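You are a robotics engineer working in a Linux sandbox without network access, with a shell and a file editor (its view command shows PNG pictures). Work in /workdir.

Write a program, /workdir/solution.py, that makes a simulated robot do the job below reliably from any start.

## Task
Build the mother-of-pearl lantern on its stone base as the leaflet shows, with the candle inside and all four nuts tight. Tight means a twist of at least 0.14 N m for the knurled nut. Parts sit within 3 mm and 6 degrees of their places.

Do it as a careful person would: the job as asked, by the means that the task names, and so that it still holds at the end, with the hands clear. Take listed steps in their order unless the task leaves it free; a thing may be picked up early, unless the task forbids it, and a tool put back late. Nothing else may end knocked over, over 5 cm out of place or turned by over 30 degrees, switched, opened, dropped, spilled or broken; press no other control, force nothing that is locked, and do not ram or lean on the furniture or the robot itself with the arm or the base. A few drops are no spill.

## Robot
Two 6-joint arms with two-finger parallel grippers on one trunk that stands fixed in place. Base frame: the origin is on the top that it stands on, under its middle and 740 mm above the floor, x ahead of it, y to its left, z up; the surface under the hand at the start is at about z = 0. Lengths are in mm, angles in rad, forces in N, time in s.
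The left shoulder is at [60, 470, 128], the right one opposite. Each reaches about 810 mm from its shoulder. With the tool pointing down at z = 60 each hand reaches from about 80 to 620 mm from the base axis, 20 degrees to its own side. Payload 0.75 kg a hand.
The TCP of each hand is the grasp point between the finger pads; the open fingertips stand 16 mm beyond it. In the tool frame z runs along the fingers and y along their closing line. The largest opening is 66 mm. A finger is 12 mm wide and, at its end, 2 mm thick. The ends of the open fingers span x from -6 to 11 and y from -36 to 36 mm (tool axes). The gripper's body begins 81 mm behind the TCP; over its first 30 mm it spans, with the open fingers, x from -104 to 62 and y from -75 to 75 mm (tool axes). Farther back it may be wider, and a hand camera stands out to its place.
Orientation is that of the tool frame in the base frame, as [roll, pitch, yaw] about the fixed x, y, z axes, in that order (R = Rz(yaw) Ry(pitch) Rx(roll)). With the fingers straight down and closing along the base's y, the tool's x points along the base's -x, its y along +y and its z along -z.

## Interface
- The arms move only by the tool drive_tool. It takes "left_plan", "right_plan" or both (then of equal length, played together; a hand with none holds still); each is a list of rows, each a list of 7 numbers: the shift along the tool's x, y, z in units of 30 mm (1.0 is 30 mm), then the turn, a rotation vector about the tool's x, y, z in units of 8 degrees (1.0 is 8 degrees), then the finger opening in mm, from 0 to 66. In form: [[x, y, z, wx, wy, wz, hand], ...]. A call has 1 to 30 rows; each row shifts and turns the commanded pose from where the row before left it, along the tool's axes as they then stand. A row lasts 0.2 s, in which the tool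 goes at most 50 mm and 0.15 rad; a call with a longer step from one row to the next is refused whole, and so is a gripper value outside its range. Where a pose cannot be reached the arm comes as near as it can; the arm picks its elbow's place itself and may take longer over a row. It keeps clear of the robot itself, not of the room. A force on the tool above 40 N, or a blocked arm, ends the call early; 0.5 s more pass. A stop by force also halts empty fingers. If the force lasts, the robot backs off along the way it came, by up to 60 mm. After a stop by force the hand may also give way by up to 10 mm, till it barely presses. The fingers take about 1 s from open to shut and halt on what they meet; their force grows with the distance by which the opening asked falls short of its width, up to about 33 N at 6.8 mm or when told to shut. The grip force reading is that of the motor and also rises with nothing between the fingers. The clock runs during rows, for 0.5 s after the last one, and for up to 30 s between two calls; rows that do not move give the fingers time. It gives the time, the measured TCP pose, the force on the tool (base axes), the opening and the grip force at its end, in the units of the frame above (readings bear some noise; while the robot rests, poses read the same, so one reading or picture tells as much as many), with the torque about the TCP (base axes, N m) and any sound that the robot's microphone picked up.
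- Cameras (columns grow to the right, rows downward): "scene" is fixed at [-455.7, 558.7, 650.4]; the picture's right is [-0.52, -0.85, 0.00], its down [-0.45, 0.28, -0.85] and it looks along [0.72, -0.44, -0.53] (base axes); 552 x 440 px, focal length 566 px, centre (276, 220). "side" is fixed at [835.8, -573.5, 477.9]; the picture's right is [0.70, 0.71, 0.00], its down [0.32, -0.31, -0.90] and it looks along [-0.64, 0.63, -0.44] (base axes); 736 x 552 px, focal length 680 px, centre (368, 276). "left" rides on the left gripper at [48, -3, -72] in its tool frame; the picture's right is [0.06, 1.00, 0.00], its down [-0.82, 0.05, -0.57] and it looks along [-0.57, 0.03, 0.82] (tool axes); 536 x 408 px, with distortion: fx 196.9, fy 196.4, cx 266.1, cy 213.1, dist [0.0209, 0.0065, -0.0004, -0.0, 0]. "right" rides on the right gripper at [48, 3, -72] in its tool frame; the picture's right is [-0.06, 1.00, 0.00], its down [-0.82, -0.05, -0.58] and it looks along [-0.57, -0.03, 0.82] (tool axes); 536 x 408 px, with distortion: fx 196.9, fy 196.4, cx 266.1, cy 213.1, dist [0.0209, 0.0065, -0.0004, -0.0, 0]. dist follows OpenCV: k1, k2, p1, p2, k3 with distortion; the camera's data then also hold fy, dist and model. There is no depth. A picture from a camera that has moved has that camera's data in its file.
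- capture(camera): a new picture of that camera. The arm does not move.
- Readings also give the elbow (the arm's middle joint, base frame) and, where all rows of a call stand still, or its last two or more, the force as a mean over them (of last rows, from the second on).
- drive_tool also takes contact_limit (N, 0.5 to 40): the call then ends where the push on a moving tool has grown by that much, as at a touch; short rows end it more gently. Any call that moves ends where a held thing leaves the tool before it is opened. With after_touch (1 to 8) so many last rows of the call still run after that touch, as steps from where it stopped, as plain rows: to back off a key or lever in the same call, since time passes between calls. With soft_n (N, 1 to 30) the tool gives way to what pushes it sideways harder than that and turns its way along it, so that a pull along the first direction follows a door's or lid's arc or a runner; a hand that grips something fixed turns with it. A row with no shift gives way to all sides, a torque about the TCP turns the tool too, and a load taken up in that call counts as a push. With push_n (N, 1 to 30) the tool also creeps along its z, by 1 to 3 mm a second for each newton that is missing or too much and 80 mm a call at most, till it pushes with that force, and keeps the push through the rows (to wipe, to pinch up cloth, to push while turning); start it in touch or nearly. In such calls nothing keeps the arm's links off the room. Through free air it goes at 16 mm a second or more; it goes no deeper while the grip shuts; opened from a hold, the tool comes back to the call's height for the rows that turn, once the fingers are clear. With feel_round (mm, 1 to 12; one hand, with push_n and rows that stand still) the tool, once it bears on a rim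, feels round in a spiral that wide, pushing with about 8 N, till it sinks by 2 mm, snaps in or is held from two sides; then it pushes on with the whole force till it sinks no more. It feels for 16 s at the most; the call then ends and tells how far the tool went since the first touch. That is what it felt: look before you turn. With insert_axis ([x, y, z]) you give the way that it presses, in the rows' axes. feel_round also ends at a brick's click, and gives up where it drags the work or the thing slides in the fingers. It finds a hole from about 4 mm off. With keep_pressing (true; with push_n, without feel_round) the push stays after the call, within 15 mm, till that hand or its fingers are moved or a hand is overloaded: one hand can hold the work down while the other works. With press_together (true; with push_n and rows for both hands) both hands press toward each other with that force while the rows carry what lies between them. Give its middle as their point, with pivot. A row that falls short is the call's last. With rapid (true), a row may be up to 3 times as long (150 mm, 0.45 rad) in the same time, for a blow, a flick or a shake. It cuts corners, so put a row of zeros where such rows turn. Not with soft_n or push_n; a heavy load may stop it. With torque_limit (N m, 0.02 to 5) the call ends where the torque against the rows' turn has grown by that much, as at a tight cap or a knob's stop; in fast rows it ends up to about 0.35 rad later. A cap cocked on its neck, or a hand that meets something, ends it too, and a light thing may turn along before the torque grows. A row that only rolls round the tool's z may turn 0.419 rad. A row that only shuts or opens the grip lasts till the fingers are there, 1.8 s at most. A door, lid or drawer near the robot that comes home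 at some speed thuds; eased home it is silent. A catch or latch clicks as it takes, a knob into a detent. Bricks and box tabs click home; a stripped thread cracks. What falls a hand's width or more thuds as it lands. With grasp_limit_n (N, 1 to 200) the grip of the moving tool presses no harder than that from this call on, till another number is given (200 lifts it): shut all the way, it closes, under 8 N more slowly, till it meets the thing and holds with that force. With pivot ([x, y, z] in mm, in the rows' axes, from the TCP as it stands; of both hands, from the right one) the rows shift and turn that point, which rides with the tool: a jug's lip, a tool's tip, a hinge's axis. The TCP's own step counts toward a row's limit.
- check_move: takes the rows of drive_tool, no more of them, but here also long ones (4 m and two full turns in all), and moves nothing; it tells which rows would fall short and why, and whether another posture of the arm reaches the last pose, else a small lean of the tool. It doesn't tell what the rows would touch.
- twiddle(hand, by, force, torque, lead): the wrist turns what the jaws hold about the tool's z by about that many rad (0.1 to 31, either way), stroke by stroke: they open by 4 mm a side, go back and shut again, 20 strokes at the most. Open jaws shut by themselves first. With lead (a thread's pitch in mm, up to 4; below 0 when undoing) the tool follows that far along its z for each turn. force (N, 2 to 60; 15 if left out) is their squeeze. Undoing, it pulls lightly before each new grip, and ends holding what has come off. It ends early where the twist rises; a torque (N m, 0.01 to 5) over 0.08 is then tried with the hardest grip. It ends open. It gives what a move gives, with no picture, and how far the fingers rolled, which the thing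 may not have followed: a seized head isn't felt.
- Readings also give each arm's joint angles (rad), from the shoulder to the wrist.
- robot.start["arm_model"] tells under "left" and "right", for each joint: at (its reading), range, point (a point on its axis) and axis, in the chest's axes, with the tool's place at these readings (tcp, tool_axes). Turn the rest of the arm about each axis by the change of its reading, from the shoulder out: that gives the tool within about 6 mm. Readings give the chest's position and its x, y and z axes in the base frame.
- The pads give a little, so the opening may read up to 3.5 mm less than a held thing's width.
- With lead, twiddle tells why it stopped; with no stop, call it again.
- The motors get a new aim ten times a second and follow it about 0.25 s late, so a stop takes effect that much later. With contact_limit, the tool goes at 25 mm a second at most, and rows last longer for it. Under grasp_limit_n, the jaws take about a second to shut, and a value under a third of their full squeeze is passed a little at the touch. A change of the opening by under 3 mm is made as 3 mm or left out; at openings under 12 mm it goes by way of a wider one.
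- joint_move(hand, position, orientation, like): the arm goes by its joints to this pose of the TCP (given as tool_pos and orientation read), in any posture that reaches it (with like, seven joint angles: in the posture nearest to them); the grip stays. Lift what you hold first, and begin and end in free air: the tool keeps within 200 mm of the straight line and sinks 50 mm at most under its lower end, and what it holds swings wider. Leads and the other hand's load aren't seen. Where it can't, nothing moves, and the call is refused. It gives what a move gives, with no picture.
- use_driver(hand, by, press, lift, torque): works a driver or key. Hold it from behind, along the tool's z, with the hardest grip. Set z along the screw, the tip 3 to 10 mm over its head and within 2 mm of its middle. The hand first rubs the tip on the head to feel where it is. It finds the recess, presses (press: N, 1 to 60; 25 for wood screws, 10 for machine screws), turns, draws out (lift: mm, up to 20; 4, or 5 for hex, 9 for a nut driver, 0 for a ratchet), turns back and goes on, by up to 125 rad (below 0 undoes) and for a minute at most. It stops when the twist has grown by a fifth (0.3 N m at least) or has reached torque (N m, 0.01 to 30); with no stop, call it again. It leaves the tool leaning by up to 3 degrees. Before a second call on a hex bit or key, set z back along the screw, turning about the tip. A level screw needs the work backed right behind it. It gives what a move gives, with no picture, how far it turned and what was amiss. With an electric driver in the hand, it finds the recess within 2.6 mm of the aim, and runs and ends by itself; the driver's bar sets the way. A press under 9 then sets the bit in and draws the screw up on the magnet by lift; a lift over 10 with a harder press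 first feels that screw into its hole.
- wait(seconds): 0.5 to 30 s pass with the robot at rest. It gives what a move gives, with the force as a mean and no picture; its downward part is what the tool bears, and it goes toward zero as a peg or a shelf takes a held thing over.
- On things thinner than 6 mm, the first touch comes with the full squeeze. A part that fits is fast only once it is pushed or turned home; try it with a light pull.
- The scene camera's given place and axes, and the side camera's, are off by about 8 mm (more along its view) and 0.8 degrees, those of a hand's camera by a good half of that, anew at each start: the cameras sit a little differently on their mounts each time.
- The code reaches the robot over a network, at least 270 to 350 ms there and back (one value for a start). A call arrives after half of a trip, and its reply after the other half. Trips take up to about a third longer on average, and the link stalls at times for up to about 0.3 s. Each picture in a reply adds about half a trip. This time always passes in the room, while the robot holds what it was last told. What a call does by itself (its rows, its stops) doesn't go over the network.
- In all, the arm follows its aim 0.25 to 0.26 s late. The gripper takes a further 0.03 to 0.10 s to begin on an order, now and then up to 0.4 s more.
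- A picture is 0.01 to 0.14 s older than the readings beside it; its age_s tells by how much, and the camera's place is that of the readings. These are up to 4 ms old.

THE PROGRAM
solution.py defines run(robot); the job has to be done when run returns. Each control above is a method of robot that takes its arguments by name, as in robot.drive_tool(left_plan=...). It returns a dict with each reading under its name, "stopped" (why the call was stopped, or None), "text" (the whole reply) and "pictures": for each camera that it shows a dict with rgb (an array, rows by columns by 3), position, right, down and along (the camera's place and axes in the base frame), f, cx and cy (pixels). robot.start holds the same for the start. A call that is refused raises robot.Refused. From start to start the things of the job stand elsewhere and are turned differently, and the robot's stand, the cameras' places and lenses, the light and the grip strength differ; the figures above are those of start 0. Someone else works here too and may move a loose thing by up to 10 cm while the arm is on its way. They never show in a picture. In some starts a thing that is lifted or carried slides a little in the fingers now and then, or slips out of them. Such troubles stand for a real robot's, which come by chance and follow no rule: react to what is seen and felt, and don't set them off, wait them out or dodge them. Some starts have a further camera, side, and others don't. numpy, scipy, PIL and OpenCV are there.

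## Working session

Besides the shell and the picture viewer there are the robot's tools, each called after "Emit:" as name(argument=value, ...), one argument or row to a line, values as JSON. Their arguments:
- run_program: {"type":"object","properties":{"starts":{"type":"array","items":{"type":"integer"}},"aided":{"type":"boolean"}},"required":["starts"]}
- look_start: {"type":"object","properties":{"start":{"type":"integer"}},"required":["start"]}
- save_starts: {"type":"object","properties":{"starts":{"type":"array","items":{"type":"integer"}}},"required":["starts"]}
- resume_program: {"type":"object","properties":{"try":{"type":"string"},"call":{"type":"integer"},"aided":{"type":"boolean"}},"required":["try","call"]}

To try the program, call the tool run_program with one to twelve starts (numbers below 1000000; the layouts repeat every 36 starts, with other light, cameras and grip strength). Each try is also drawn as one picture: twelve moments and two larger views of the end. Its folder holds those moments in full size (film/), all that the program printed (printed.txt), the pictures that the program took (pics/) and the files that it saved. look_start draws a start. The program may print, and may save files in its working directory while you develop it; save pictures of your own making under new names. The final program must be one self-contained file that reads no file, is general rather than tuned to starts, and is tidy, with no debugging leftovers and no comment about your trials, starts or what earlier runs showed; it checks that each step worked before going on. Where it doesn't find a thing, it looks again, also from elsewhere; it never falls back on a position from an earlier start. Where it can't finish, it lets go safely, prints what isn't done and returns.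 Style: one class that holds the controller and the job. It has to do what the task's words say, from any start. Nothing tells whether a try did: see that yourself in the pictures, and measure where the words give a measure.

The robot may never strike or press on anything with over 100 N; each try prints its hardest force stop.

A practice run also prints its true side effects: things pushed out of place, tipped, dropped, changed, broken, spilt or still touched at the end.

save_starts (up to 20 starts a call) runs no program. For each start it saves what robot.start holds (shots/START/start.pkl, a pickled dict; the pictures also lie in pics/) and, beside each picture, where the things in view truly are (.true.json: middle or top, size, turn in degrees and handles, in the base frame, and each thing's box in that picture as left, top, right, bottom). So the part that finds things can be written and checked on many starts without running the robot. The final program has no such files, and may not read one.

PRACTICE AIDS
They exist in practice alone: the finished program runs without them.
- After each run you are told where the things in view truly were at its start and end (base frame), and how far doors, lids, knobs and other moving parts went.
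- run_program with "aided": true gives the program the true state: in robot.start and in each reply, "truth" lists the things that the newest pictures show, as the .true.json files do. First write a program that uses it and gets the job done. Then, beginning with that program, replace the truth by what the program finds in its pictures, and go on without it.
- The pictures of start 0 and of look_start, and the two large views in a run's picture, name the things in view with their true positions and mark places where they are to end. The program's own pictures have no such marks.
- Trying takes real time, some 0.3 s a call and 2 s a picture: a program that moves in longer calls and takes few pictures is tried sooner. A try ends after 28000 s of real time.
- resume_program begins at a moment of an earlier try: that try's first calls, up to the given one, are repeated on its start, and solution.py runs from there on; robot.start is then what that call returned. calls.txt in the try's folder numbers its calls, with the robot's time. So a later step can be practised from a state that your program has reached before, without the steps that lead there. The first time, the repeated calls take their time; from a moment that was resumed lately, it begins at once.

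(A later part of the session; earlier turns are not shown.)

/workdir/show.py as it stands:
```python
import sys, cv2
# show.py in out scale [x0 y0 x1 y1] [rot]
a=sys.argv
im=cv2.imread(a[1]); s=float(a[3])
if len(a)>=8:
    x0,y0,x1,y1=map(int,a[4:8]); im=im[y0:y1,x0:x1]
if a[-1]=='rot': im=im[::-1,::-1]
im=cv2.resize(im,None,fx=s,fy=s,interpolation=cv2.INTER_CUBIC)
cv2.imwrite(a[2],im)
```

View /workdir/tmp/a.png

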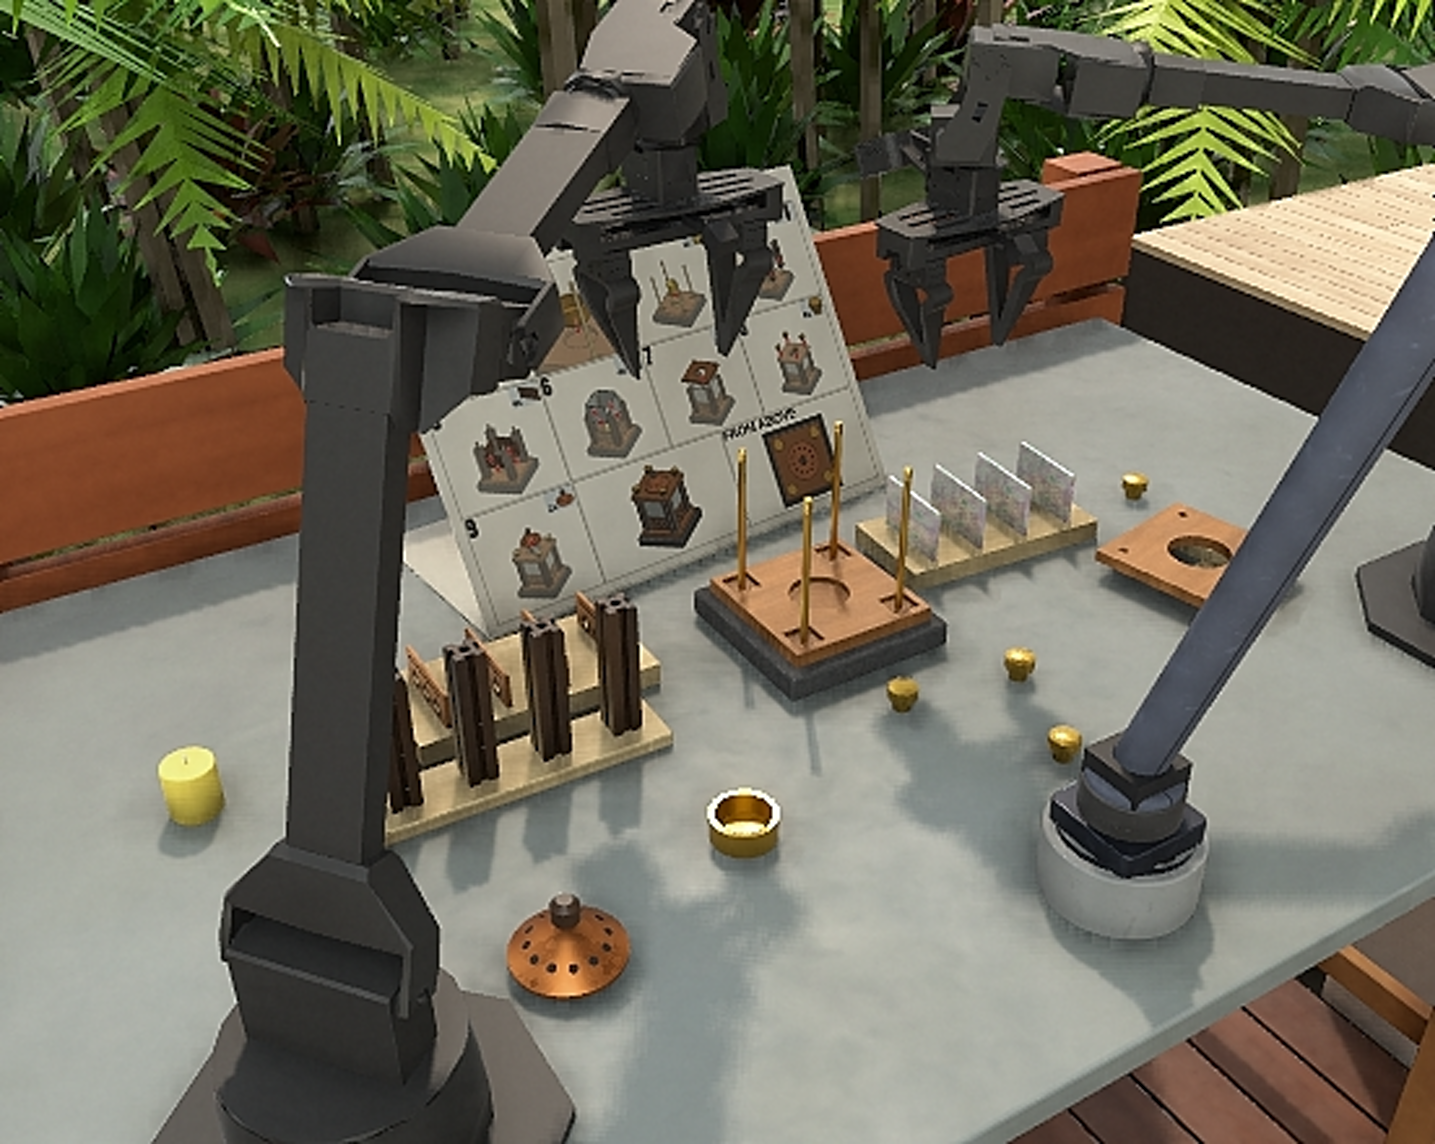

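View /workdir/tmp/b.png

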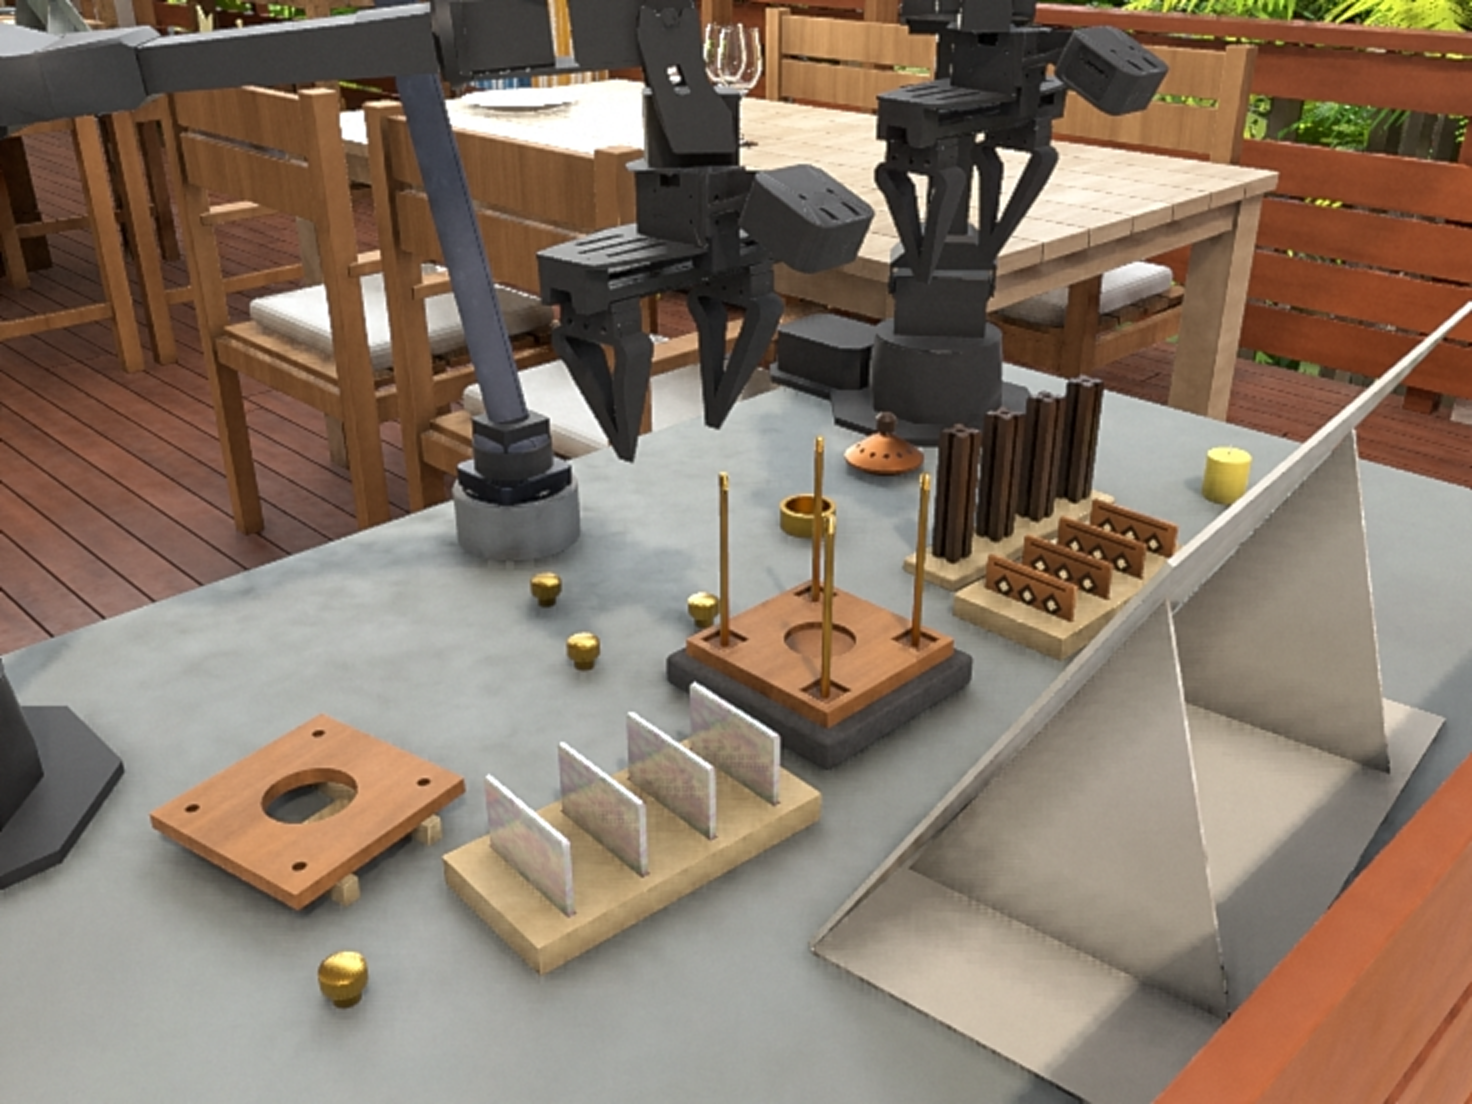

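```bash
cd /workdir; python3 - <<'EOF'
import cv2, numpy as np
for k in range(3):
    ims=[cv2.imread(f'shots/{s}/pics/000_scene.png') for s in range(k*12,k*12+12)]
    print([i.shape for i in ims])
    ims=[cv2.resize(i,(500,400)) for i in ims]
    cv2.imwrite(f'tmp/m{k}.jpg',np.vstack([np.hstack(ims[r*4:r*4+4]) for r in range(3)]))
import pickle
for s in range(36):
    d=pickle.load(open(f'shots/{s}/start.pkl','rb'))
    p=d['pictures']
    print(s,p['scene']['position'],p['scene']['f'],p['side']['position'],p['left']['f'],p['right']['f'],p['left']['rgb'].shape,p['left']['cx'],p['left']['cy'],p['left']['dist'][:2],d['left_tool_pos'],d['right_tool_pos'],d['arm_model']['left']['point'][0], d['chest position'])
EOF
```

```text
[(440, 552, 3), (440, 552, 3), (440, 552, 3), (440, 552, 3), (440, 552, 3), (440, 552, 3), (440, 552, 3), (440, 552, 3), (440, 552, 3), (440, 552, 3), (440, 552, 3), (440, 552, 3)]
[(440, 552, 3), (440, 552, 3), (440, 552, 3), (440, 552, 3), (440, 552, 3), (440, 552, 3), (440, 552, 3), (440, 552, 3), (440, 552, 3), (440, 552, 3), (440, 552, 3), (440, 552, 3)]
[(440, 552, 3), (440, 552, 3), (440, 552, 3), (440, 552, 3), (440, 552, 3), (440, 552, 3), (440, 552, 3), (440, 552, 3), (440, 552, 3), (440, 552, 3), (440, 552, 3), (440, 552, 3)]
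0 [-455.7  558.7  650.4] 566.2 [ 835.8 -573.5  477.9] 196.9 196.9 (408, 536, 3) 266.1 213.1 [0.0209 0.0065] [333.8, 120.3, 270.5] [330.9, -126.3, 223.4] [60.0, 470.0, -48.0] [0.1, -0.1, 128.0]
1 [ 906.2 -347.4  916.1] 465.6 [-714.8  805.3  668.2] 196.9 196.9 (408, 536, 3) 266.1 213.1 [0.0209 0.0065] [330.0, 129.2, 223.6] [316.6, -159.0, 259.8] [60.0, 470.0, -48.0] [0.0, 0.0, 127.9]
2 [ 910.4 -725.4 1139.3] 554.7 [ 26.2 920.6 370.4] 196.9 196.9 (408, 536, 3) 266.1 213.1 [0.0209 0.0065] [317.6, 157.2, 223.7] [320.4, -150.1, 223.1] [60.0, 470.0, -48.0] [-0.1, -0.0, 127.9]
3 [ 934.5 -559.3  718.8] 464.1 [-750.2  820.6  658.8] 196.9 196.9 (408, 536, 3) 266.1 213.1 [0.0209 0.0065] [318.4, 156.3, 223.6] [333.1, -120.1, 223.5] [60.0, 470.0, -48.0] [-0.0, -0.1, 128.0]
4 [-92.7  -9.2 638.8] 224.0 [ 430.6 -999.1  529.2] 196.9 196.9 (408, 536, 3) 266.1 213.1 [0.0209 0.0065] [321.2, 150.2, 224.4] [338.7, -103.5, 257.8] [60.0, 470.0, -48.0] [0.2, 0.0, 128.0]
5 [ 988.5 -426.8  725.6] 465.5 [-531.2 1081.1  580.1] 196.9 196.9 (408, 536, 3) 266.1 213.1 [0.0209 0.0065] [360.8, 212.3, 223.9] [330.6, -127.2, 223.8] [60.0, 470.0, -48.0] [0.0, -0.1, 127.9]
6 [909.  819.7 891.3] 604.4 [-181.2   18.2 1084.7] 196.9 196.9 (408, 536, 3) 266.1 213.1 [0.0209 0.0065] [308.0, 176.1, 287.7] [327.6, -133.9, 222.8] [60.0, 470.0, -48.0] [-0.2, 0.2, 128.2]
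7 [1341.8 -543.1  830.8] 604.4 [-912.5 1104.4  699.2] 196.9 196.9 (408, 536, 3) 266.1 213.1 [0.0209 0.0065] [342.5, 90.2, 222.0] [365.4, -203.4, 224.0] [60.0, 470.0, -48.0] [-0.0, -0.1, 128.1]
8 [ 878.7 -174.9  939.8] 488.0 [-461.2  660.5  370.9] 196.9 196.9 (408, 536, 3) 266.1 213.1 [0.0209 0.0065] [349.5, 230.4, 224.4] [347.2, -69.1, 222.2] [60.0, 470.0, -48.0] [0.1, 0.1, 128.1]
9 [-294.9  489.9  887. ] 604.4 [802.7 833.4 376.1] 196.9 196.9 (408, 536, 3) 266.1 213.1 [0.0209 0.0065] [326.5, 138.6, 244.8] [302.1, -186.3, 299.3] [60.0, 470.0, -48.0] [0.1, 0.2, 128.1]
10 [668.2 682.6 716.6] 473.4 [-113.8  -11.  1043.7] 196.9 196.9 (408, 536, 3) 266.1 213.1 [0.0209 0.0065] [299.3, 189.0, 299.5] [347.3, -71.5, 251.5] [60.0, 470.0, -48.0] [-0.1, 0.0, 128.0]
11 [-236.4  653.8  714.3] 569.2 [558.8 802.7 511.7] 196.9 196.9 (408, 536, 3) 266.1 213.1 [0.0209 0.0065] [312.5, 167.1, 265.3] [339.9, -98.7, 222.7] [60.0, 470.0, -48.0] [-0.0, 0.0, 128.1]
12 [ 7.0000e-01 -4.2340e+02  1.0184e+03] 424.9 [ 827.1 -743.9  393.1] 196.9 196.9 (408, 536, 3) 266.1 213.1 [0.0209 0.0065] [364.8, 401.8, 315.3] [395.8, -470.3, 204.8] [60.0, 470.0, -48.0] [-0.0, -0.0, 128.1]
13 [ 850.8 -416.6  769.3] 466.1 [-385.6  746.4  593.4] 196.9 196.9 (408, 536, 3) 266.1 213.1 [0.0209 0.0065] [314.8, 163.2, 250.0] [266.8, -112.7, 224.0] [60.0, 470.0, -48.0] [0.1, -0.1, 128.0]
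14 [-267.5  385.5  899.6] 563.6 [-719.4 2387.1 1153.8] 196.9 196.9 (408, 536, 3) 266.1 213.1 [0.0209 0.0065] [343.5, 86.4, 252.2] [363.8, -206.1, 224.1] [60.0, 470.0, -48.0] [0.1, 0.1, 128.0]
15 [ 983.4 -324.5  803.8] 503.9 [-85.  900.3 399.8] 196.9 196.9 (408, 536, 3) 266.1 213.1 [0.0209 0.0065] [282.3, 214.4, 302.2] [346.2, -73.5, 221.8] [60.0, 470.0, -48.0] [0.1, -0.2, 127.9]
16 [1184.2    2.8 1145. ] 585.6 [-144.4 1218.7  673.7] 196.9 196.9 (408, 536, 3) 266.1 213.1 [0.0209 0.0065] [287.2, 208.0, 283.5] [351.6, -43.8, 222.0] [60.0, 470.0, -48.0] [0.0, 0.1, 128.0]
17 [-85.7  -3.8 645. ] 267.0 [163.  890.4 486.9] 196.9 196.9 (408, 536, 3) 266.1 213.1 [0.0209 0.0065] [314.2, 277.3, 331.0] [343.5, -86.2, 222.2] [60.0, 470.0, -48.0] [-0.1, 0.0, 127.9]
18 [ 798.1 -557.4  755. ] 496.0 [-154.9  876.9  481. ] 196.9 196.9 (408, 536, 3) 266.1 213.1 [0.0209 0.0065] [285.8, 376.9, 321.7] [395.6, -469.6, 203.5] [60.0, 470.0, -48.0] [0.0, -0.0, 128.0]
19 [1107.5 -755.   988.8] 604.4 [-297.2  672.6  466.3] 196.9 196.9 (408, 536, 3) 266.1 213.1 [0.0209 0.0065] [315.7, 161.0, 224.3] [324.1, -143.7, 269.4] [60.0, 470.0, -48.0] [-0.1, -0.1, 128.0]
20 [1208.7  -12.  1052.9] 604.4 [-408.4  618.1  506.1] 196.9 196.9 (408, 536, 3) 266.1 213.1 [0.0209 0.0065] [350.9, 228.1, 224.4] [281.0, -73.1, 265.9] [60.0, 470.0, -48.0] [0.1, 0.0, 128.1]
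21 [923.4  54.6 975. ] 453.3 [-448.7  665.   601.3] 196.9 196.9 (408, 536, 3) 266.1 213.1 [0.0209 0.0065] [315.5, 161.8, 224.0] [278.7, -79.6, 267.8] [60.0, 470.0, -48.0] [-0.1, 0.2, 128.1]
22 [ 895.6 -316.6  910.3] 510.0 [-218.6  662.   498. ] 196.9 196.9 (408, 536, 3) 266.1 213.1 [0.0209 0.0065] [368.5, 197.9, 223.6] [346.8, -72.8, 222.0] [60.0, 470.0, -48.0] [-0.1, -0.2, 127.9]
23 [1046.6 -193.1 1272.2] 604.4 [-648.8 1937.8  895.3] 196.9 196.9 (408, 536, 3) 266.1 213.1 [0.0209 0.0065] [299.1, 189.8, 251.2] [346.9, -72.9, 222.6] [60.0, 470.0, -48.0] [-0.0, -0.1, 128.1]
24 [659.1 824.9 692.7] 513.0 [-245.6 1273.1  528.8] 196.9 196.9 (408, 536, 3) 266.1 213.1 [0.0209 0.0065] [303.3, 183.5, 248.8] [345.5, -76.7, 222.5] [60.0, 470.0, -48.0] [0.0, 0.1, 127.8]
25 [ 838.3 -469.4  873.8] 452.8 [-487.1  499.4  425.9] 196.9 196.9 (408, 536, 3) 266.1 213.1 [0.0209 0.0065] [334.0, 118.2, 222.4] [295.9, -195.6, 295.0] [60.0, 470.0, -48.0] [0.1, 0.1, 128.1]
26 [1185.6 -645.9  980.6] 604.4 [-401.7  587.9  369.3] 196.9 196.9 (408, 536, 3) 266.1 213.1 [0.0209 0.0065] [338.6, 106.8, 261.4] [300.8, -187.8, 294.6] [60.0, 470.0, -48.0] [-0.1, -0.0, 128.0]
27 [917.6 133.6 861.3] 490.8 [-875.5 1774.6  861.3] 196.9 196.9 (408, 536, 3) 266.1 213.1 [0.0209 0.0065] [403.0, 360.6, 256.5] [288.8, -24.1, 222.2] [60.0, 470.0, -48.0] [0.1, -0.0, 127.9]
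28 [-301.   666.3  819.4] 604.4 [ 807.4 -852.5  472.9] 196.9 196.9 (408, 536, 3) 266.1 213.1 [0.0209 0.0065] [364.4, 206.5, 223.6] [339.6, -101.1, 222.5] [60.0, 470.0, -48.0] [0.0, 0.0, 127.9]
29 [ 819.9 -250.2  963.8] 447.9 [-119.9   74.9 1472.2] 196.9 196.9 (408, 536, 3) 266.1 213.1 [0.0209 0.0065] [338.4, 309.2, 296.5] [289.7, -14.4, 222.4] [60.0, 470.0, -48.0] [-0.1, -0.0, 128.0]
30 [1296.3  264.3 1025.6] 598.9 [-17.8 862.  516.1] 196.9 196.9 (408, 536, 3) 266.1 213.1 [0.0209 0.0065] [320.3, 151.5, 223.9] [270.7, -103.7, 274.9] [60.0, 470.0, -48.0] [-0.1, -0.0, 127.8]
31 [807.9  44.8 969.6] 481.0 [-286.9  698.7  472.2] 196.9 196.9 (408, 536, 3) 266.1 213.1 [0.0209 0.0065] [318.9, 271.5, 291.4] [353.2, -32.1, 221.5] [60.0, 470.0, -48.0] [0.0, 0.0, 127.9]
32 [821.6 511.  900.9] 509.8 [-250.8 1188.4  523.6] 196.9 196.9 (408, 536, 3) 266.1 213.1 [0.0209 0.0065] [330.8, 257.1, 275.0] [340.3, -98.2, 222.6] [60.0, 470.0, -48.0] [0.2, -0.1, 128.1]
33 [1057.3  204.9 1183.9] 593.8 [-202.6  -68.5 1489.9] 196.9 196.9 (408, 536, 3) 266.1 213.1 [0.0209 0.0065] [328.4, 133.0, 223.1] [338.7, -105.0, 248.8] [60.0, 470.0, -48.0] [0.0, 0.2, 128.0]
34 [-440.6  791.8  903.4] 604.4 [873.1 568.2 541.9] 196.9 196.9 (408, 536, 3) 266.1 213.1 [0.0209 0.0065] [347.1, 72.1, 222.5] [347.7, -232.5, 224.9] [60.0, 470.0, -48.0] [0.2, 0.0, 128.0]
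35 [-306.8  447.   721.2] 565.1 [685.4 695.4 364.8] 196.9 196.9 (408, 536, 3) 266.1 213.1 [0.0209 0.0065] [328.2, 133.2, 261.3] [320.3, -151.6, 223.6] [60.0, 470.0, -48.0] [-0.1, -0.1, 128.1]
```

View /workdir/tmp/m0.jpg

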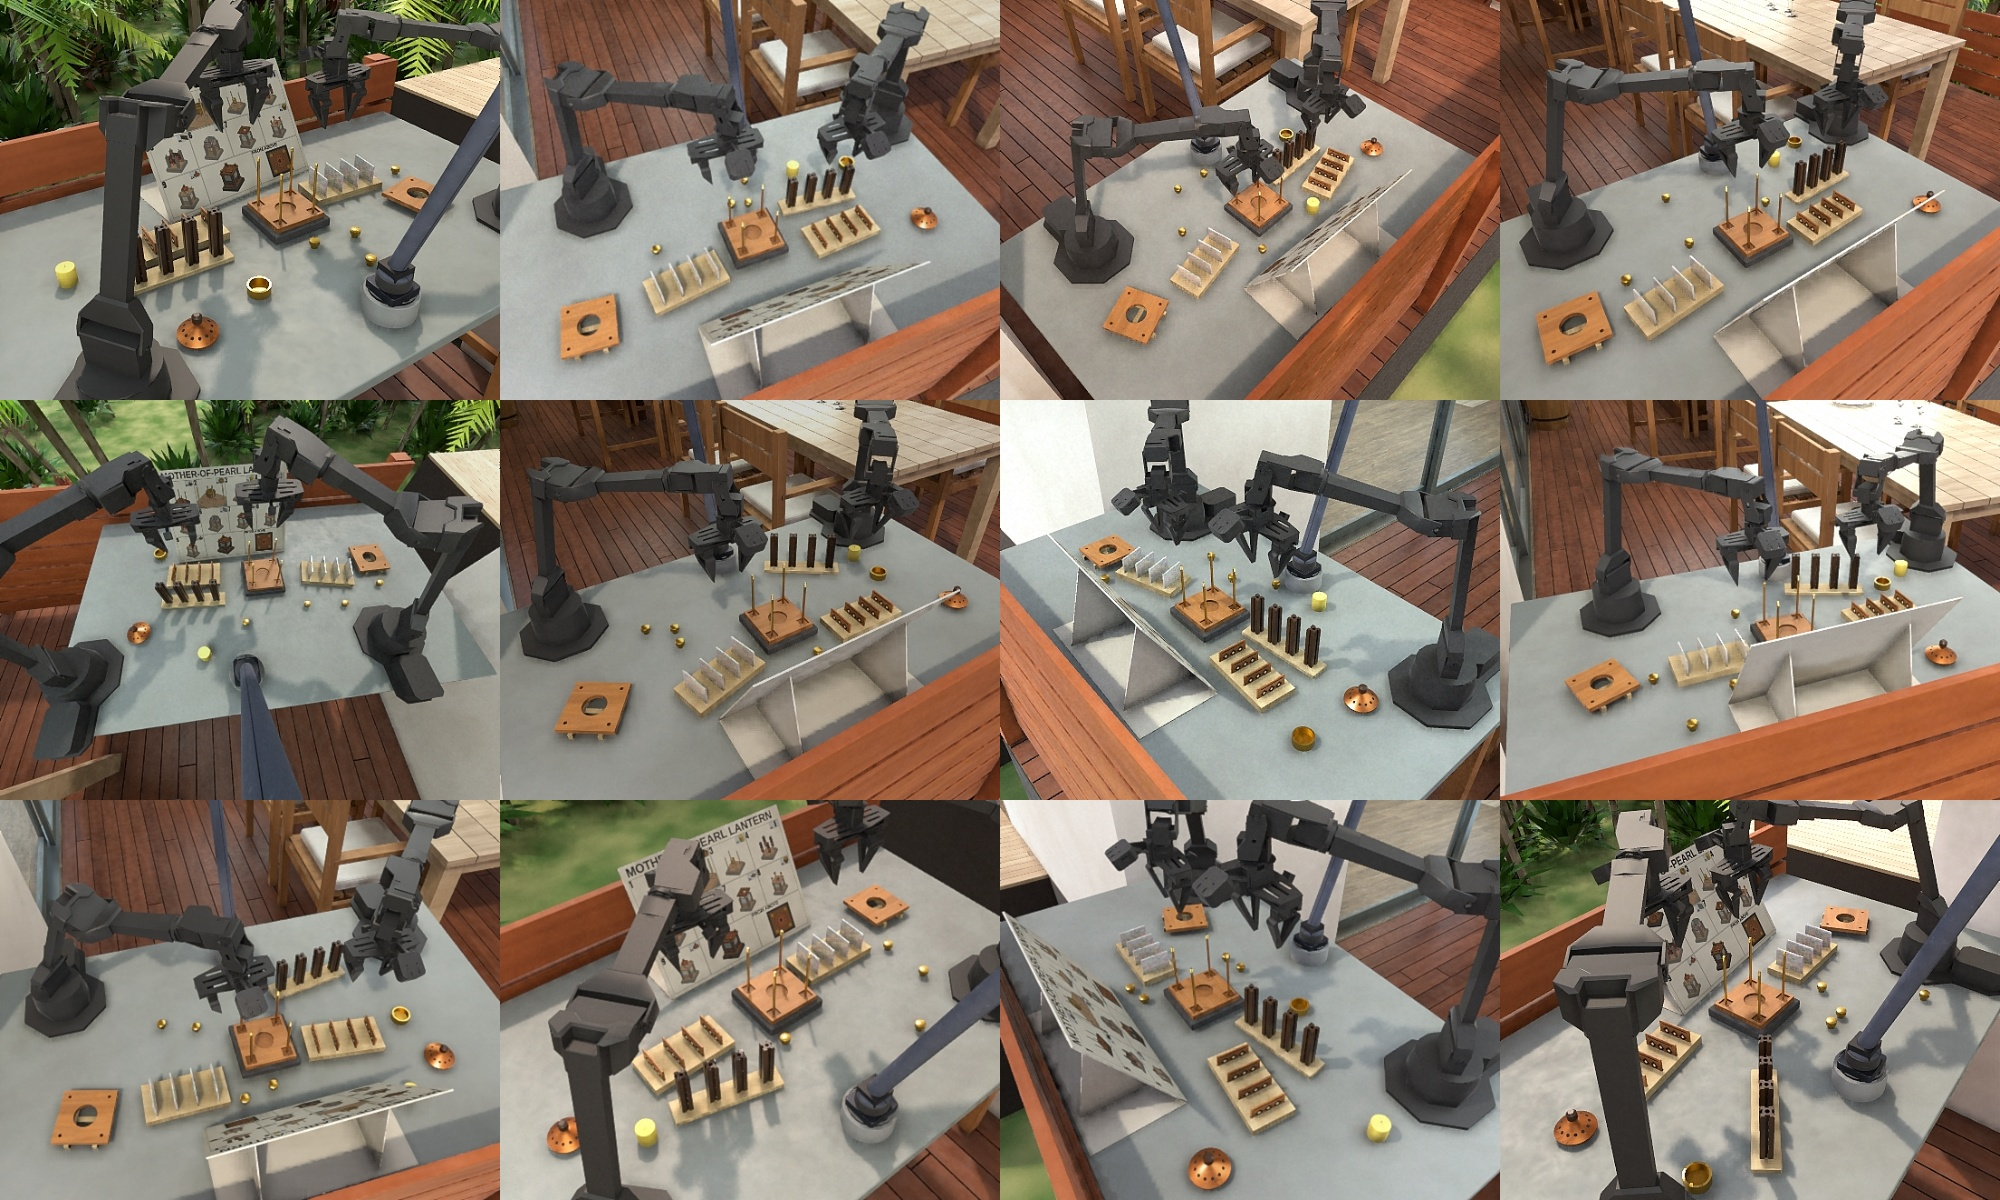

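```bash
cd /workdir; cat > solution.py <<'EOF'
import numpy as np, time, pickle
from scipy.spatial.transform import Rotation as Rot

def Rz(a): return Rot.from_euler('z',a).as_matrix()
def Ry(a): return Rot.from_euler('y',a).as_matrix()
DOWN=np.diag([-1.,1,-1])

class C:
    def __init__(s,robot):
        s.r=robot; s.last=robot.start; s.cmd={h:s.pose(h) for h in('left','right')}; s.op={'left':66,'right':66}; s.log=[]
    def pose(s,h):
        return np.array(s.last[h+'_tool_pos'],float),Rot.from_euler('xyz',s.last[h+'_orientation']).as_matrix()
    def move(s,h,p,R,step=30,turn=0.12,**kw):
        p0,R0=s.cmd[h]; p=np.array(p,float)
        rv=Rot.from_matrix(R0.T@R).as_rotvec()
        n=int(max(1,np.ceil(np.linalg.norm(p-p0)/step),np.ceil(np.linalg.norm(rv)/turn)))
        rows=[];Rc=R0
        for i in range(n):
            rows.append(list(Rc.T@(p-p0)/n/30)+list(rv/n/np.radians(8))+[s.op[h]])
            Rc=Rc@Rot.from_rotvec(rv/n).as_matrix()
        t=time.time()
        s.last=s.r.drive_tool(**{h+'_plan':rows},**kw)
        s.cmd[h]=(p,R)
        pm,Rm=s.pose(h)
        print('move',h,p.round(1),'err',(pm-p).round(1),np.degrees(Rot.from_matrix(Rm@R.T).as_rotvec()).round(2),s.last['stopped'],list(s.last['pictures']),'rows',n,'real',round(time.time()-t,2),'t',s.last['time_s'],s.last[h+'_ft_force'])
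        s.log.append(s.last)
    def cap(s,c):
        t=time.time(); r=s.r.capture(camera=c); print('cap',c,list(r),round(time.time()-t,2)); s.log.append(r)

def run(robot):
    c=C(robot)
    print([a for a in dir(robot) if not a.startswith('_')])
    c.move('right',[250,-300,260],DOWN)
    print(c.last['text'])
    print({k:v for k,v in c.last.items() if k not in('text','pictures')})
    c.cap('left')
    c.move('left',[400,80,270],Ry(-0.5)@DOWN)
    c.cap('left')
    c.move('left',[470,80,250],Ry(-0.5)@DOWN)
    c.cap('left')
    c.move('left',[470,0,250],Ry(-0.5)@DOWN)
    c.cap('left')
    c.move('left',[450,0,200],Ry(-0.4)@DOWN)
    c.cap('left')
    c.move('left',[450,80,200],Ry(-0.4)@DOWN)
    c.cap('left')
    c.move('left',[300,200,260],DOWN)
    c.cap('left');c.cap('scene')
    pickle.dump(c.log,open('log.pkl','wb'))
EOF
```

```text
(no output)
```

Emit:
run_program(
  starts=[0],
  aided=true,
)

```text
start 0: the program ran to its end; ended at 15 s after 15 calls; force stops 0; side effects: none; picture: runs/003_start0/film.png
truly, at the start (base frame, mm): candle cup middle [158.0, 177.0, 10.0], turned -43.0 degrees; pillar candle middle [370.0, 475.0, 20.0], turned -20.0 degrees; corner post middle [293.0, 359.0, 64.0], turned -91.0 degrees; corner post middle [292.0, 305.0, 64.0], turned -91.0 degrees; corner post middle [290.0, 251.0, 64.0], turned -91.0 degrees; corner post middle [289.0, 197.0, 64.0], turned -91.0 degrees; carved panel middle [380.0, 304.0, 25.0], turned 0.0 degrees; carved panel middle [380.0, 258.0, 25.0], turned 0.0 degrees; carved panel middle [380.0, 212.0, 25.0], turned 0.0 degrees; carved panel middle [380.0, 166.0, 25.0], turned 0.0 degrees; shell pane middle [379.0, -128.0, 34.0], turned -4.0 degrees; shell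 pane middle [376.0, -174.0, 34.0], turned -4.0 degrees; shell pane middle [373.0, -220.0, 34.0], turned -4.0 degrees; shell pane middle [370.0, -266.0, 34.0], turned -4.0 degrees; top frame middle [232.0, -315.0, 19.0], turned -79.0 degrees; copper cowl middle [118.0, 323.0, 26.0], turned 162.0 degrees
truly, at the end (base frame, mm): candle cup middle [158.0, 177.0, 10.0], turned -43.0 degrees; pillar candle middle [370.0, 475.0, 20.0], turned -20.0 degrees; corner post middle [293.0, 359.0, 64.0], turned -91.0 degrees; corner post middle [292.0, 305.0, 64.0], turned -91.0 degrees; corner post middle [290.0, 251.0, 64.0], turned -91.0 degrees; corner post middle [289.0, 197.0, 64.0], turned -91.0 degrees; carved panel middle [380.0, 304.0, 25.0], turned 0.0 degrees; carved panel middle [380.0, 258.0, 25.0], turned 0.0 degrees; carved panel middle [380.0, 212.0, 25.0], turned 0.0 degrees; carved panel middle [380.0, 166.0, 25.0], turned 0.0 degrees; shell pane middle [379.0, -128.0, 34.0], turned -4.0 degrees; shell pane middle [376.0, -174.0, 34.0], turned -4.0 degrees; shell pane middle [373.0, -220.0, 34.0], turned -4.0 degrees; shell pane middle [370.0, -266.0, 34.0], turned -4.0 degrees; top frame middle [232.0, -315.0, 19.0], turned -79.0 degrees; copper cowl middle [118.0, 323.0, 26.0], turned 162.0 degrees
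 40.0], 'yaw': 0.0, 'tilt': 0, 'foot_top_z': [5.0, 45.0]}, {'name': 'carved panel', 'centre': [380.0, 258.0, 25.0], 'size': [72.0, 4.0, 40.0], 'yaw': 0.0, 'tilt': 0, 'foot_top_z': [5.0, 45.0]}, {'name': 'carved panel', 'centre': [380.0, 212.0, 25.0], 'size': [72.0, 4.0, 40.0], 'yaw': 0.0, 'tilt': 0, 'foot_top_z': [5.0, 45.0]}, {'name': 'carved panel', 'centre': [380.0, 166.0, 25.0], 'size': [72.0, 4.0, 40.0], 'yaw': 0.0, 'tilt': 0, 'foot_top_z': [5.0, 45.0]}, {'name': 'shell pane', 'centre': [379.0, -128.0, 34.0], 'size': [72.0, 4.0, 58.0], 'yaw': -4.0, 'tilt': 0, 'foot_top_z': [5.0, 63.0]}, {'name': 'shell pane', 'centre': [376.0, -174.0, 34.0], 'size': [72.0, 4.0, 58.0], 'yaw': -4.0, 'tilt': 0, 'foot_top_z': [5.0, 63.0]}, {'name': 'shell pane', 'centre': [373.0, -220.0, 34.0], 'size': [72.0, 4.0, 58.0], 'yaw': -4.0, 'tilt': 0, 'foot_top_z': [5.0, 63.0]}, {'name': 'shell pane', 'centre': [370.0, -266.0, 34.0], 'size': [72.0, 4.0, 58.0], 'yaw': -4.0, 'tilt': 0, 'foot_top_z': [5.0, 63.0]}, {'name': 'top frame', 'centre': [232.0, -315.0, 19.0], 'size': [120.0, 120.0, 10.0], 'yaw': -79.0, 'tilt': 0, 'foot_top_z': [14.0, 24.0]}, {'name': 'copper cowl', 'centre': [118.0, 323.0, 26.0], 'size': [72.0, 72.0, 51.0], 'yaw': 162.0, 'tilt': 0, 'foot_top_z': [0.0, 51.0]}]}
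cap left ['stopped', 'text', 'taken', 'truth', 'pictures'] 0.53
move left [400.  80. 270.] err [-1.8  1.3  5.6] [-0.78  0.17 -0.22] None [] rows 5 real 0.57 t 4.4 [1.9, -3.8, 6.7]
cap left ['stopped', 'text', 'taken', 'truth', 'pictures'] 0.57
move left [470.  80. 250.] err [-2.5  0.4  3.9] [-0.18 -0.17 -0.13] None [] rows 3 real 0.46 t 6.3 [-15.6, 17.8, -11.7]
cap left ['stopped', 'text', 'taken', 'truth', 'pictures'] 0.58
move left [470.   0. 250.] err [-0.5 47.9  3.1] [-0.28  0.06  0.17] None [] rows 3 real 0.46 t 8.0 [-4.7, 9.7, -2.8]
cap left ['stopped', 'text', 'taken', 'truth', 'pictures'] 0.52
move left [450.   0. 200.] err [  2.6  45.5 -16.8] [1.47 1.14 0.11] None [] rows 2 real 0.42 t 9.6 [19.0, -24.0, 6.8]
cap left ['stopped', 'text', 'taken', 'truth', 'pictures'] 0.47
move left [450.  80. 200.] err [ -0.4  44.1 -11.4] [0.83 1.03 0.08] None [] rows 3 real 0.57 t 11.5 [13.3, -15.6, 4.5]
cap left ['stopped', 'text', 'taken', 'truth', 'pictures'] 0.8
move left [300. 200. 260.] err [ 2.6 44.8 -4.2] [-0.02 -0.11 -0.09] None [] rows 7 real 0.72 t 14.2 [8.6, -9.3, 4.1]
cap left ['stopped', 'text', 'taken', 'truth', 'pictures'] 0.62
cap scene ['stopped', 'text', 'taken', 'truth', 'pictures'] 0.56
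```

```bash
cd /workdir; ls runs runs/003_start0 runs/003_start0/*/; cut -c1-600 runs/003_start0/printed.txt | head -40; cat runs/003_start0/calls.txt | cut -c1-300; python3 - <<'EOF'
import pickle
L=pickle.load(open('runs/003_start0/log.pkl','rb'))
for r in L[5:9]: print(r['text']); print(r.get('taken')); print('--')
EOF
```

```text
runs:
003_start0

runs/003_start0:
calls.txt
film
film.png
log.pkl
pics
printed.txt
solution.py

runs/003_start0/film/:
00_0s.png
01_0s.png
02_6s.png
03_6s.png
04_6s.png
05_12s.png
06_12s.png
07_15s.png
08_15s.png
09_15s.png
10_15s.png
11_15s.png

runs/003_start0/pics/:
000_left.json
000_left.png
000_right.json
000_right.png
000_scene.json
000_scene.png
000_side.json
000_side.png
002_left.json
002_left.png
004_left.json
004_left.png
007_left.json
007_left.png
009_left.json
009_left.png
011_left.json
011_left.png
014_left.json
014_left.png
016_left.json
016_left.png
017_scene.json
017_scene.png
['Refused', 'start']
move right [ 250. -300.  260.] err [ 1.6  3.2 -1.7] [0.09 0.11 0.26] None [] rows 7 real 0.68 t 2.1 [7.8, 9.5, 6.2]
time_s: 2.1
left_tool_pos: [333.8, 120.5, 270.8]
left_orientation: [3.131, -0.007, -3.141]
left_ft_force: [-6.8, 8.0, -7.4]
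left_torque: [-0.2, -0.29, 0.05]
left_opening: 66.1
left_finger_force: 0.0
left_joint angles: [0.906, 0.346, 0.0, 0.953, 0.0, 1.855, 0.906]
left_elbow: [156.9, 346.0, 389.9]
right_tool_pos: [251.6, -296.8, 258.3]
right_orientation: [3.14, -0.002, -3.137]
right_ft_force: [7.8, 9.5, 6.2]
right_torque: [0.2, -0.27, -0.02]
right_opening: 66.1
right_finger_force: 0.0
right_joint angles: [0.733, -0.328, 0.0, 1.81, 0.003, 1.662, 0.728]
right_elbow: [30.0, -497.2, 431.1]
right joints allow a turn about the tool's z of: [2.269, -3.665]
chest position: [0.1, -0.1, 128.0]
chest axes: [[1.0, 0.0, 0.0], [0.0, 1.0, 0.0], [0.0, 0.0, 1.0]]
{'stopped': None, 'time_s': 2.1, 'left_tool_pos': [333.8, 120.5, 270.8], 'left_orientation': [3.131, -0.007, -3.141], 'left_ft_force': [-6.8, 8.0, -7.4], 'left_torque': [-0.2, -0.29, 0.05], 'left_opening': 66.1, 'left_finger_force': 0.0, 'left_joint angles': [0.906, 0.346, 0.0, 0.953, 0.0, 1.855, 0.906], 'left_elbow': [156.9, 346.0, 389.9], 'right_tool_pos': [251.6, -296.8, 258.3], 'right_orientation': [3.14, -0.002, -3.137], 'right_ft_force': [7.8, 9.5, 6.2], 'right_torque': [0.2, -0.27, -0.02], 'right_opening': 66.1, 'right_finger_force': 0.0, 'right_joint angles': [0.733, -0.328, 0.0, 1.81,
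cap left ['stopped', 'text', 'taken', 'truth', 'pictures'] 0.53
move left [400.  80. 270.] err [-1.8  1.3  5.6] [-0.78  0.17 -0.22] None [] rows 5 real 0.57 t 4.4 [1.9, -3.8, 6.7]
cap left ['stopped', 'text', 'taken', 'truth', 'pictures'] 0.57
move left [470.  80. 250.] err [-2.5  0.4  3.9] [-0.18 -0.17 -0.13] None [] rows 3 real 0.46 t 6.3 [-15.6, 17.8, -11.7]
cap left ['stopped', 'text', 'taken', 'truth', 'pictures'] 0.58
move left [470.   0. 250.] err [-0.5 47.9  3.1] [-0.28  0.06  0.17] None [] rows 3 real 0.46 t 8.0 [-4.7, 9.7, -2.8]
cap left ['stopped', 'text', 'taken', 'truth', 'pictures'] 0.52
move left [450.   0. 200.] err [  2.6  45.5 -16.8] [1.47 1.14 0.11] None [] rows 2 real 0.42 t 9.6 [19.0, -24.0, 6.8]
cap left ['stopped', 'text', 'taken', 'truth', 'pictures'] 0.47
move left [450.  80. 200.] err [ -0.4  44.1 -11.4] [0.83 1.03 0.08] None [] rows 3 real 0.57 t 11.5 [13.3, -15.6, 4.5]
cap left ['stopped', 'text', 'taken', 'truth', 'pictures'] 0.8
move left [300. 200. 260.] err [ 2.6 44.8 -4.2] [-0.02 -0.11 -0.09] None [] rows 7 real 0.72 t 14.2 [8.6, -9.3, 4.1]
cap left ['stopped', 'text', 'taken', 'truth', 'pictures'] 0.62
cap scene ['stopped', 'text', 'taken', 'truth', 'pictures'] 0.56
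1 2.1 s drive_tool
2 2.4 s capture
3 4.4 s drive_tool
4 4.7 s capture
5 6.3 s drive_tool
6 6.6 s capture
7 8.0 s drive_tool
8 8.3 s capture
9 9.6 s drive_tool
10 9.9 s capture
11 11.5 s drive_tool
12 11.8 s capture
13 14.2 s drive_tool
14 14.5 s capture
15 15.0 s capture
taken

--
time_s: 8.0
left_tool_pos: [469.5, 47.9, 253.1]
left_orientation: [-3.136, 0.499, -3.136]
left_ft_force: [-4.7, 9.7, -2.8]
left_torque: [-0.29, -0.1, -0.15]
left_opening: 66.1
left_finger_force: 0.1
left_joint angles: [0.93, 0.82, 0.0, 0.267, -0.398, 1.724, 0.806]
left_elbow: [214.9, 261.0, 289.0]
left hand out of reach, approached as far as the arm can: row 2 (row 2: the arm is stretched; short by 21.0 mm and 0.0 rad)
right_tool_pos: [250.7, -298.6, 257.7]
right_orientation: [3.141, -0.006, -3.138]
right_ft_force: [5.9, 6.5, 3.3]
right_torque: [0.14, -0.15, -0.06]
right_opening: 66.1
right_finger_force: 0.0
right_joint angles: [0.73, -0.332, 0.0, 1.815, 0.003, 1.663, 0.726]
right_elbow: [29.0, -498.0, 431.1]
left joints allow a turn about the tool's z of: [3.84, -2.269]
chest position: [0.1, -0.1, 128.0]
chest axes: [[1.0, 0.0, 0.0], [0.0, 1.0, 0.0], [0.0, 0.0, 1.0]]
None
--
taken

--
time_s: 9.6
left_tool_pos: [452.6, 45.5, 183.2]
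left_orientation: [3.114, 0.38, 3.133]
left_ft_force: [19.0, -24.0, 6.8]
left_torque: [0.31, 0.07, 0.06]
left_opening: 66.1
left_finger_force: 0.0
left_joint angles: [0.932, 0.698, 0.0, 0.707, -0.318, 1.524, 0.909]
left_elbow: [202.1, 277.9, 318.9]
right_tool_pos: [250.9, -298.8, 257.6]
right_orientation: [-3.14, -0.006, -3.138]
right_ft_force: [5.8, 6.1, 2.1]
right_torque: [0.1, -0.15, 0.0]
right_opening: 66.1
right_finger_force: 0.1
right_joint angles: [0.73, -0.333, 0.0, 1.815, 0.003, 1.663, 0.726]
right_elbow: [29.0, -498.0, 431.1]
left joints allow a turn about the tool's z of: [3.84, -2.094]
chest position: [0.1, -0.1, 128.0]
chest axes: [[1.0, 0.0, 0.0], [0.0, 1.0, 0.0], [0.0, 0.0, 1.0]]
None
--
```

```bash
cd /workdir; python3 show.py runs/003_start0/pics/007_left.png tmp/a.png 3 rot;  python3 show.py runs/003_start0/pics/011_left.png tmp/b.png 3 rot
```

```text
(no output)
```

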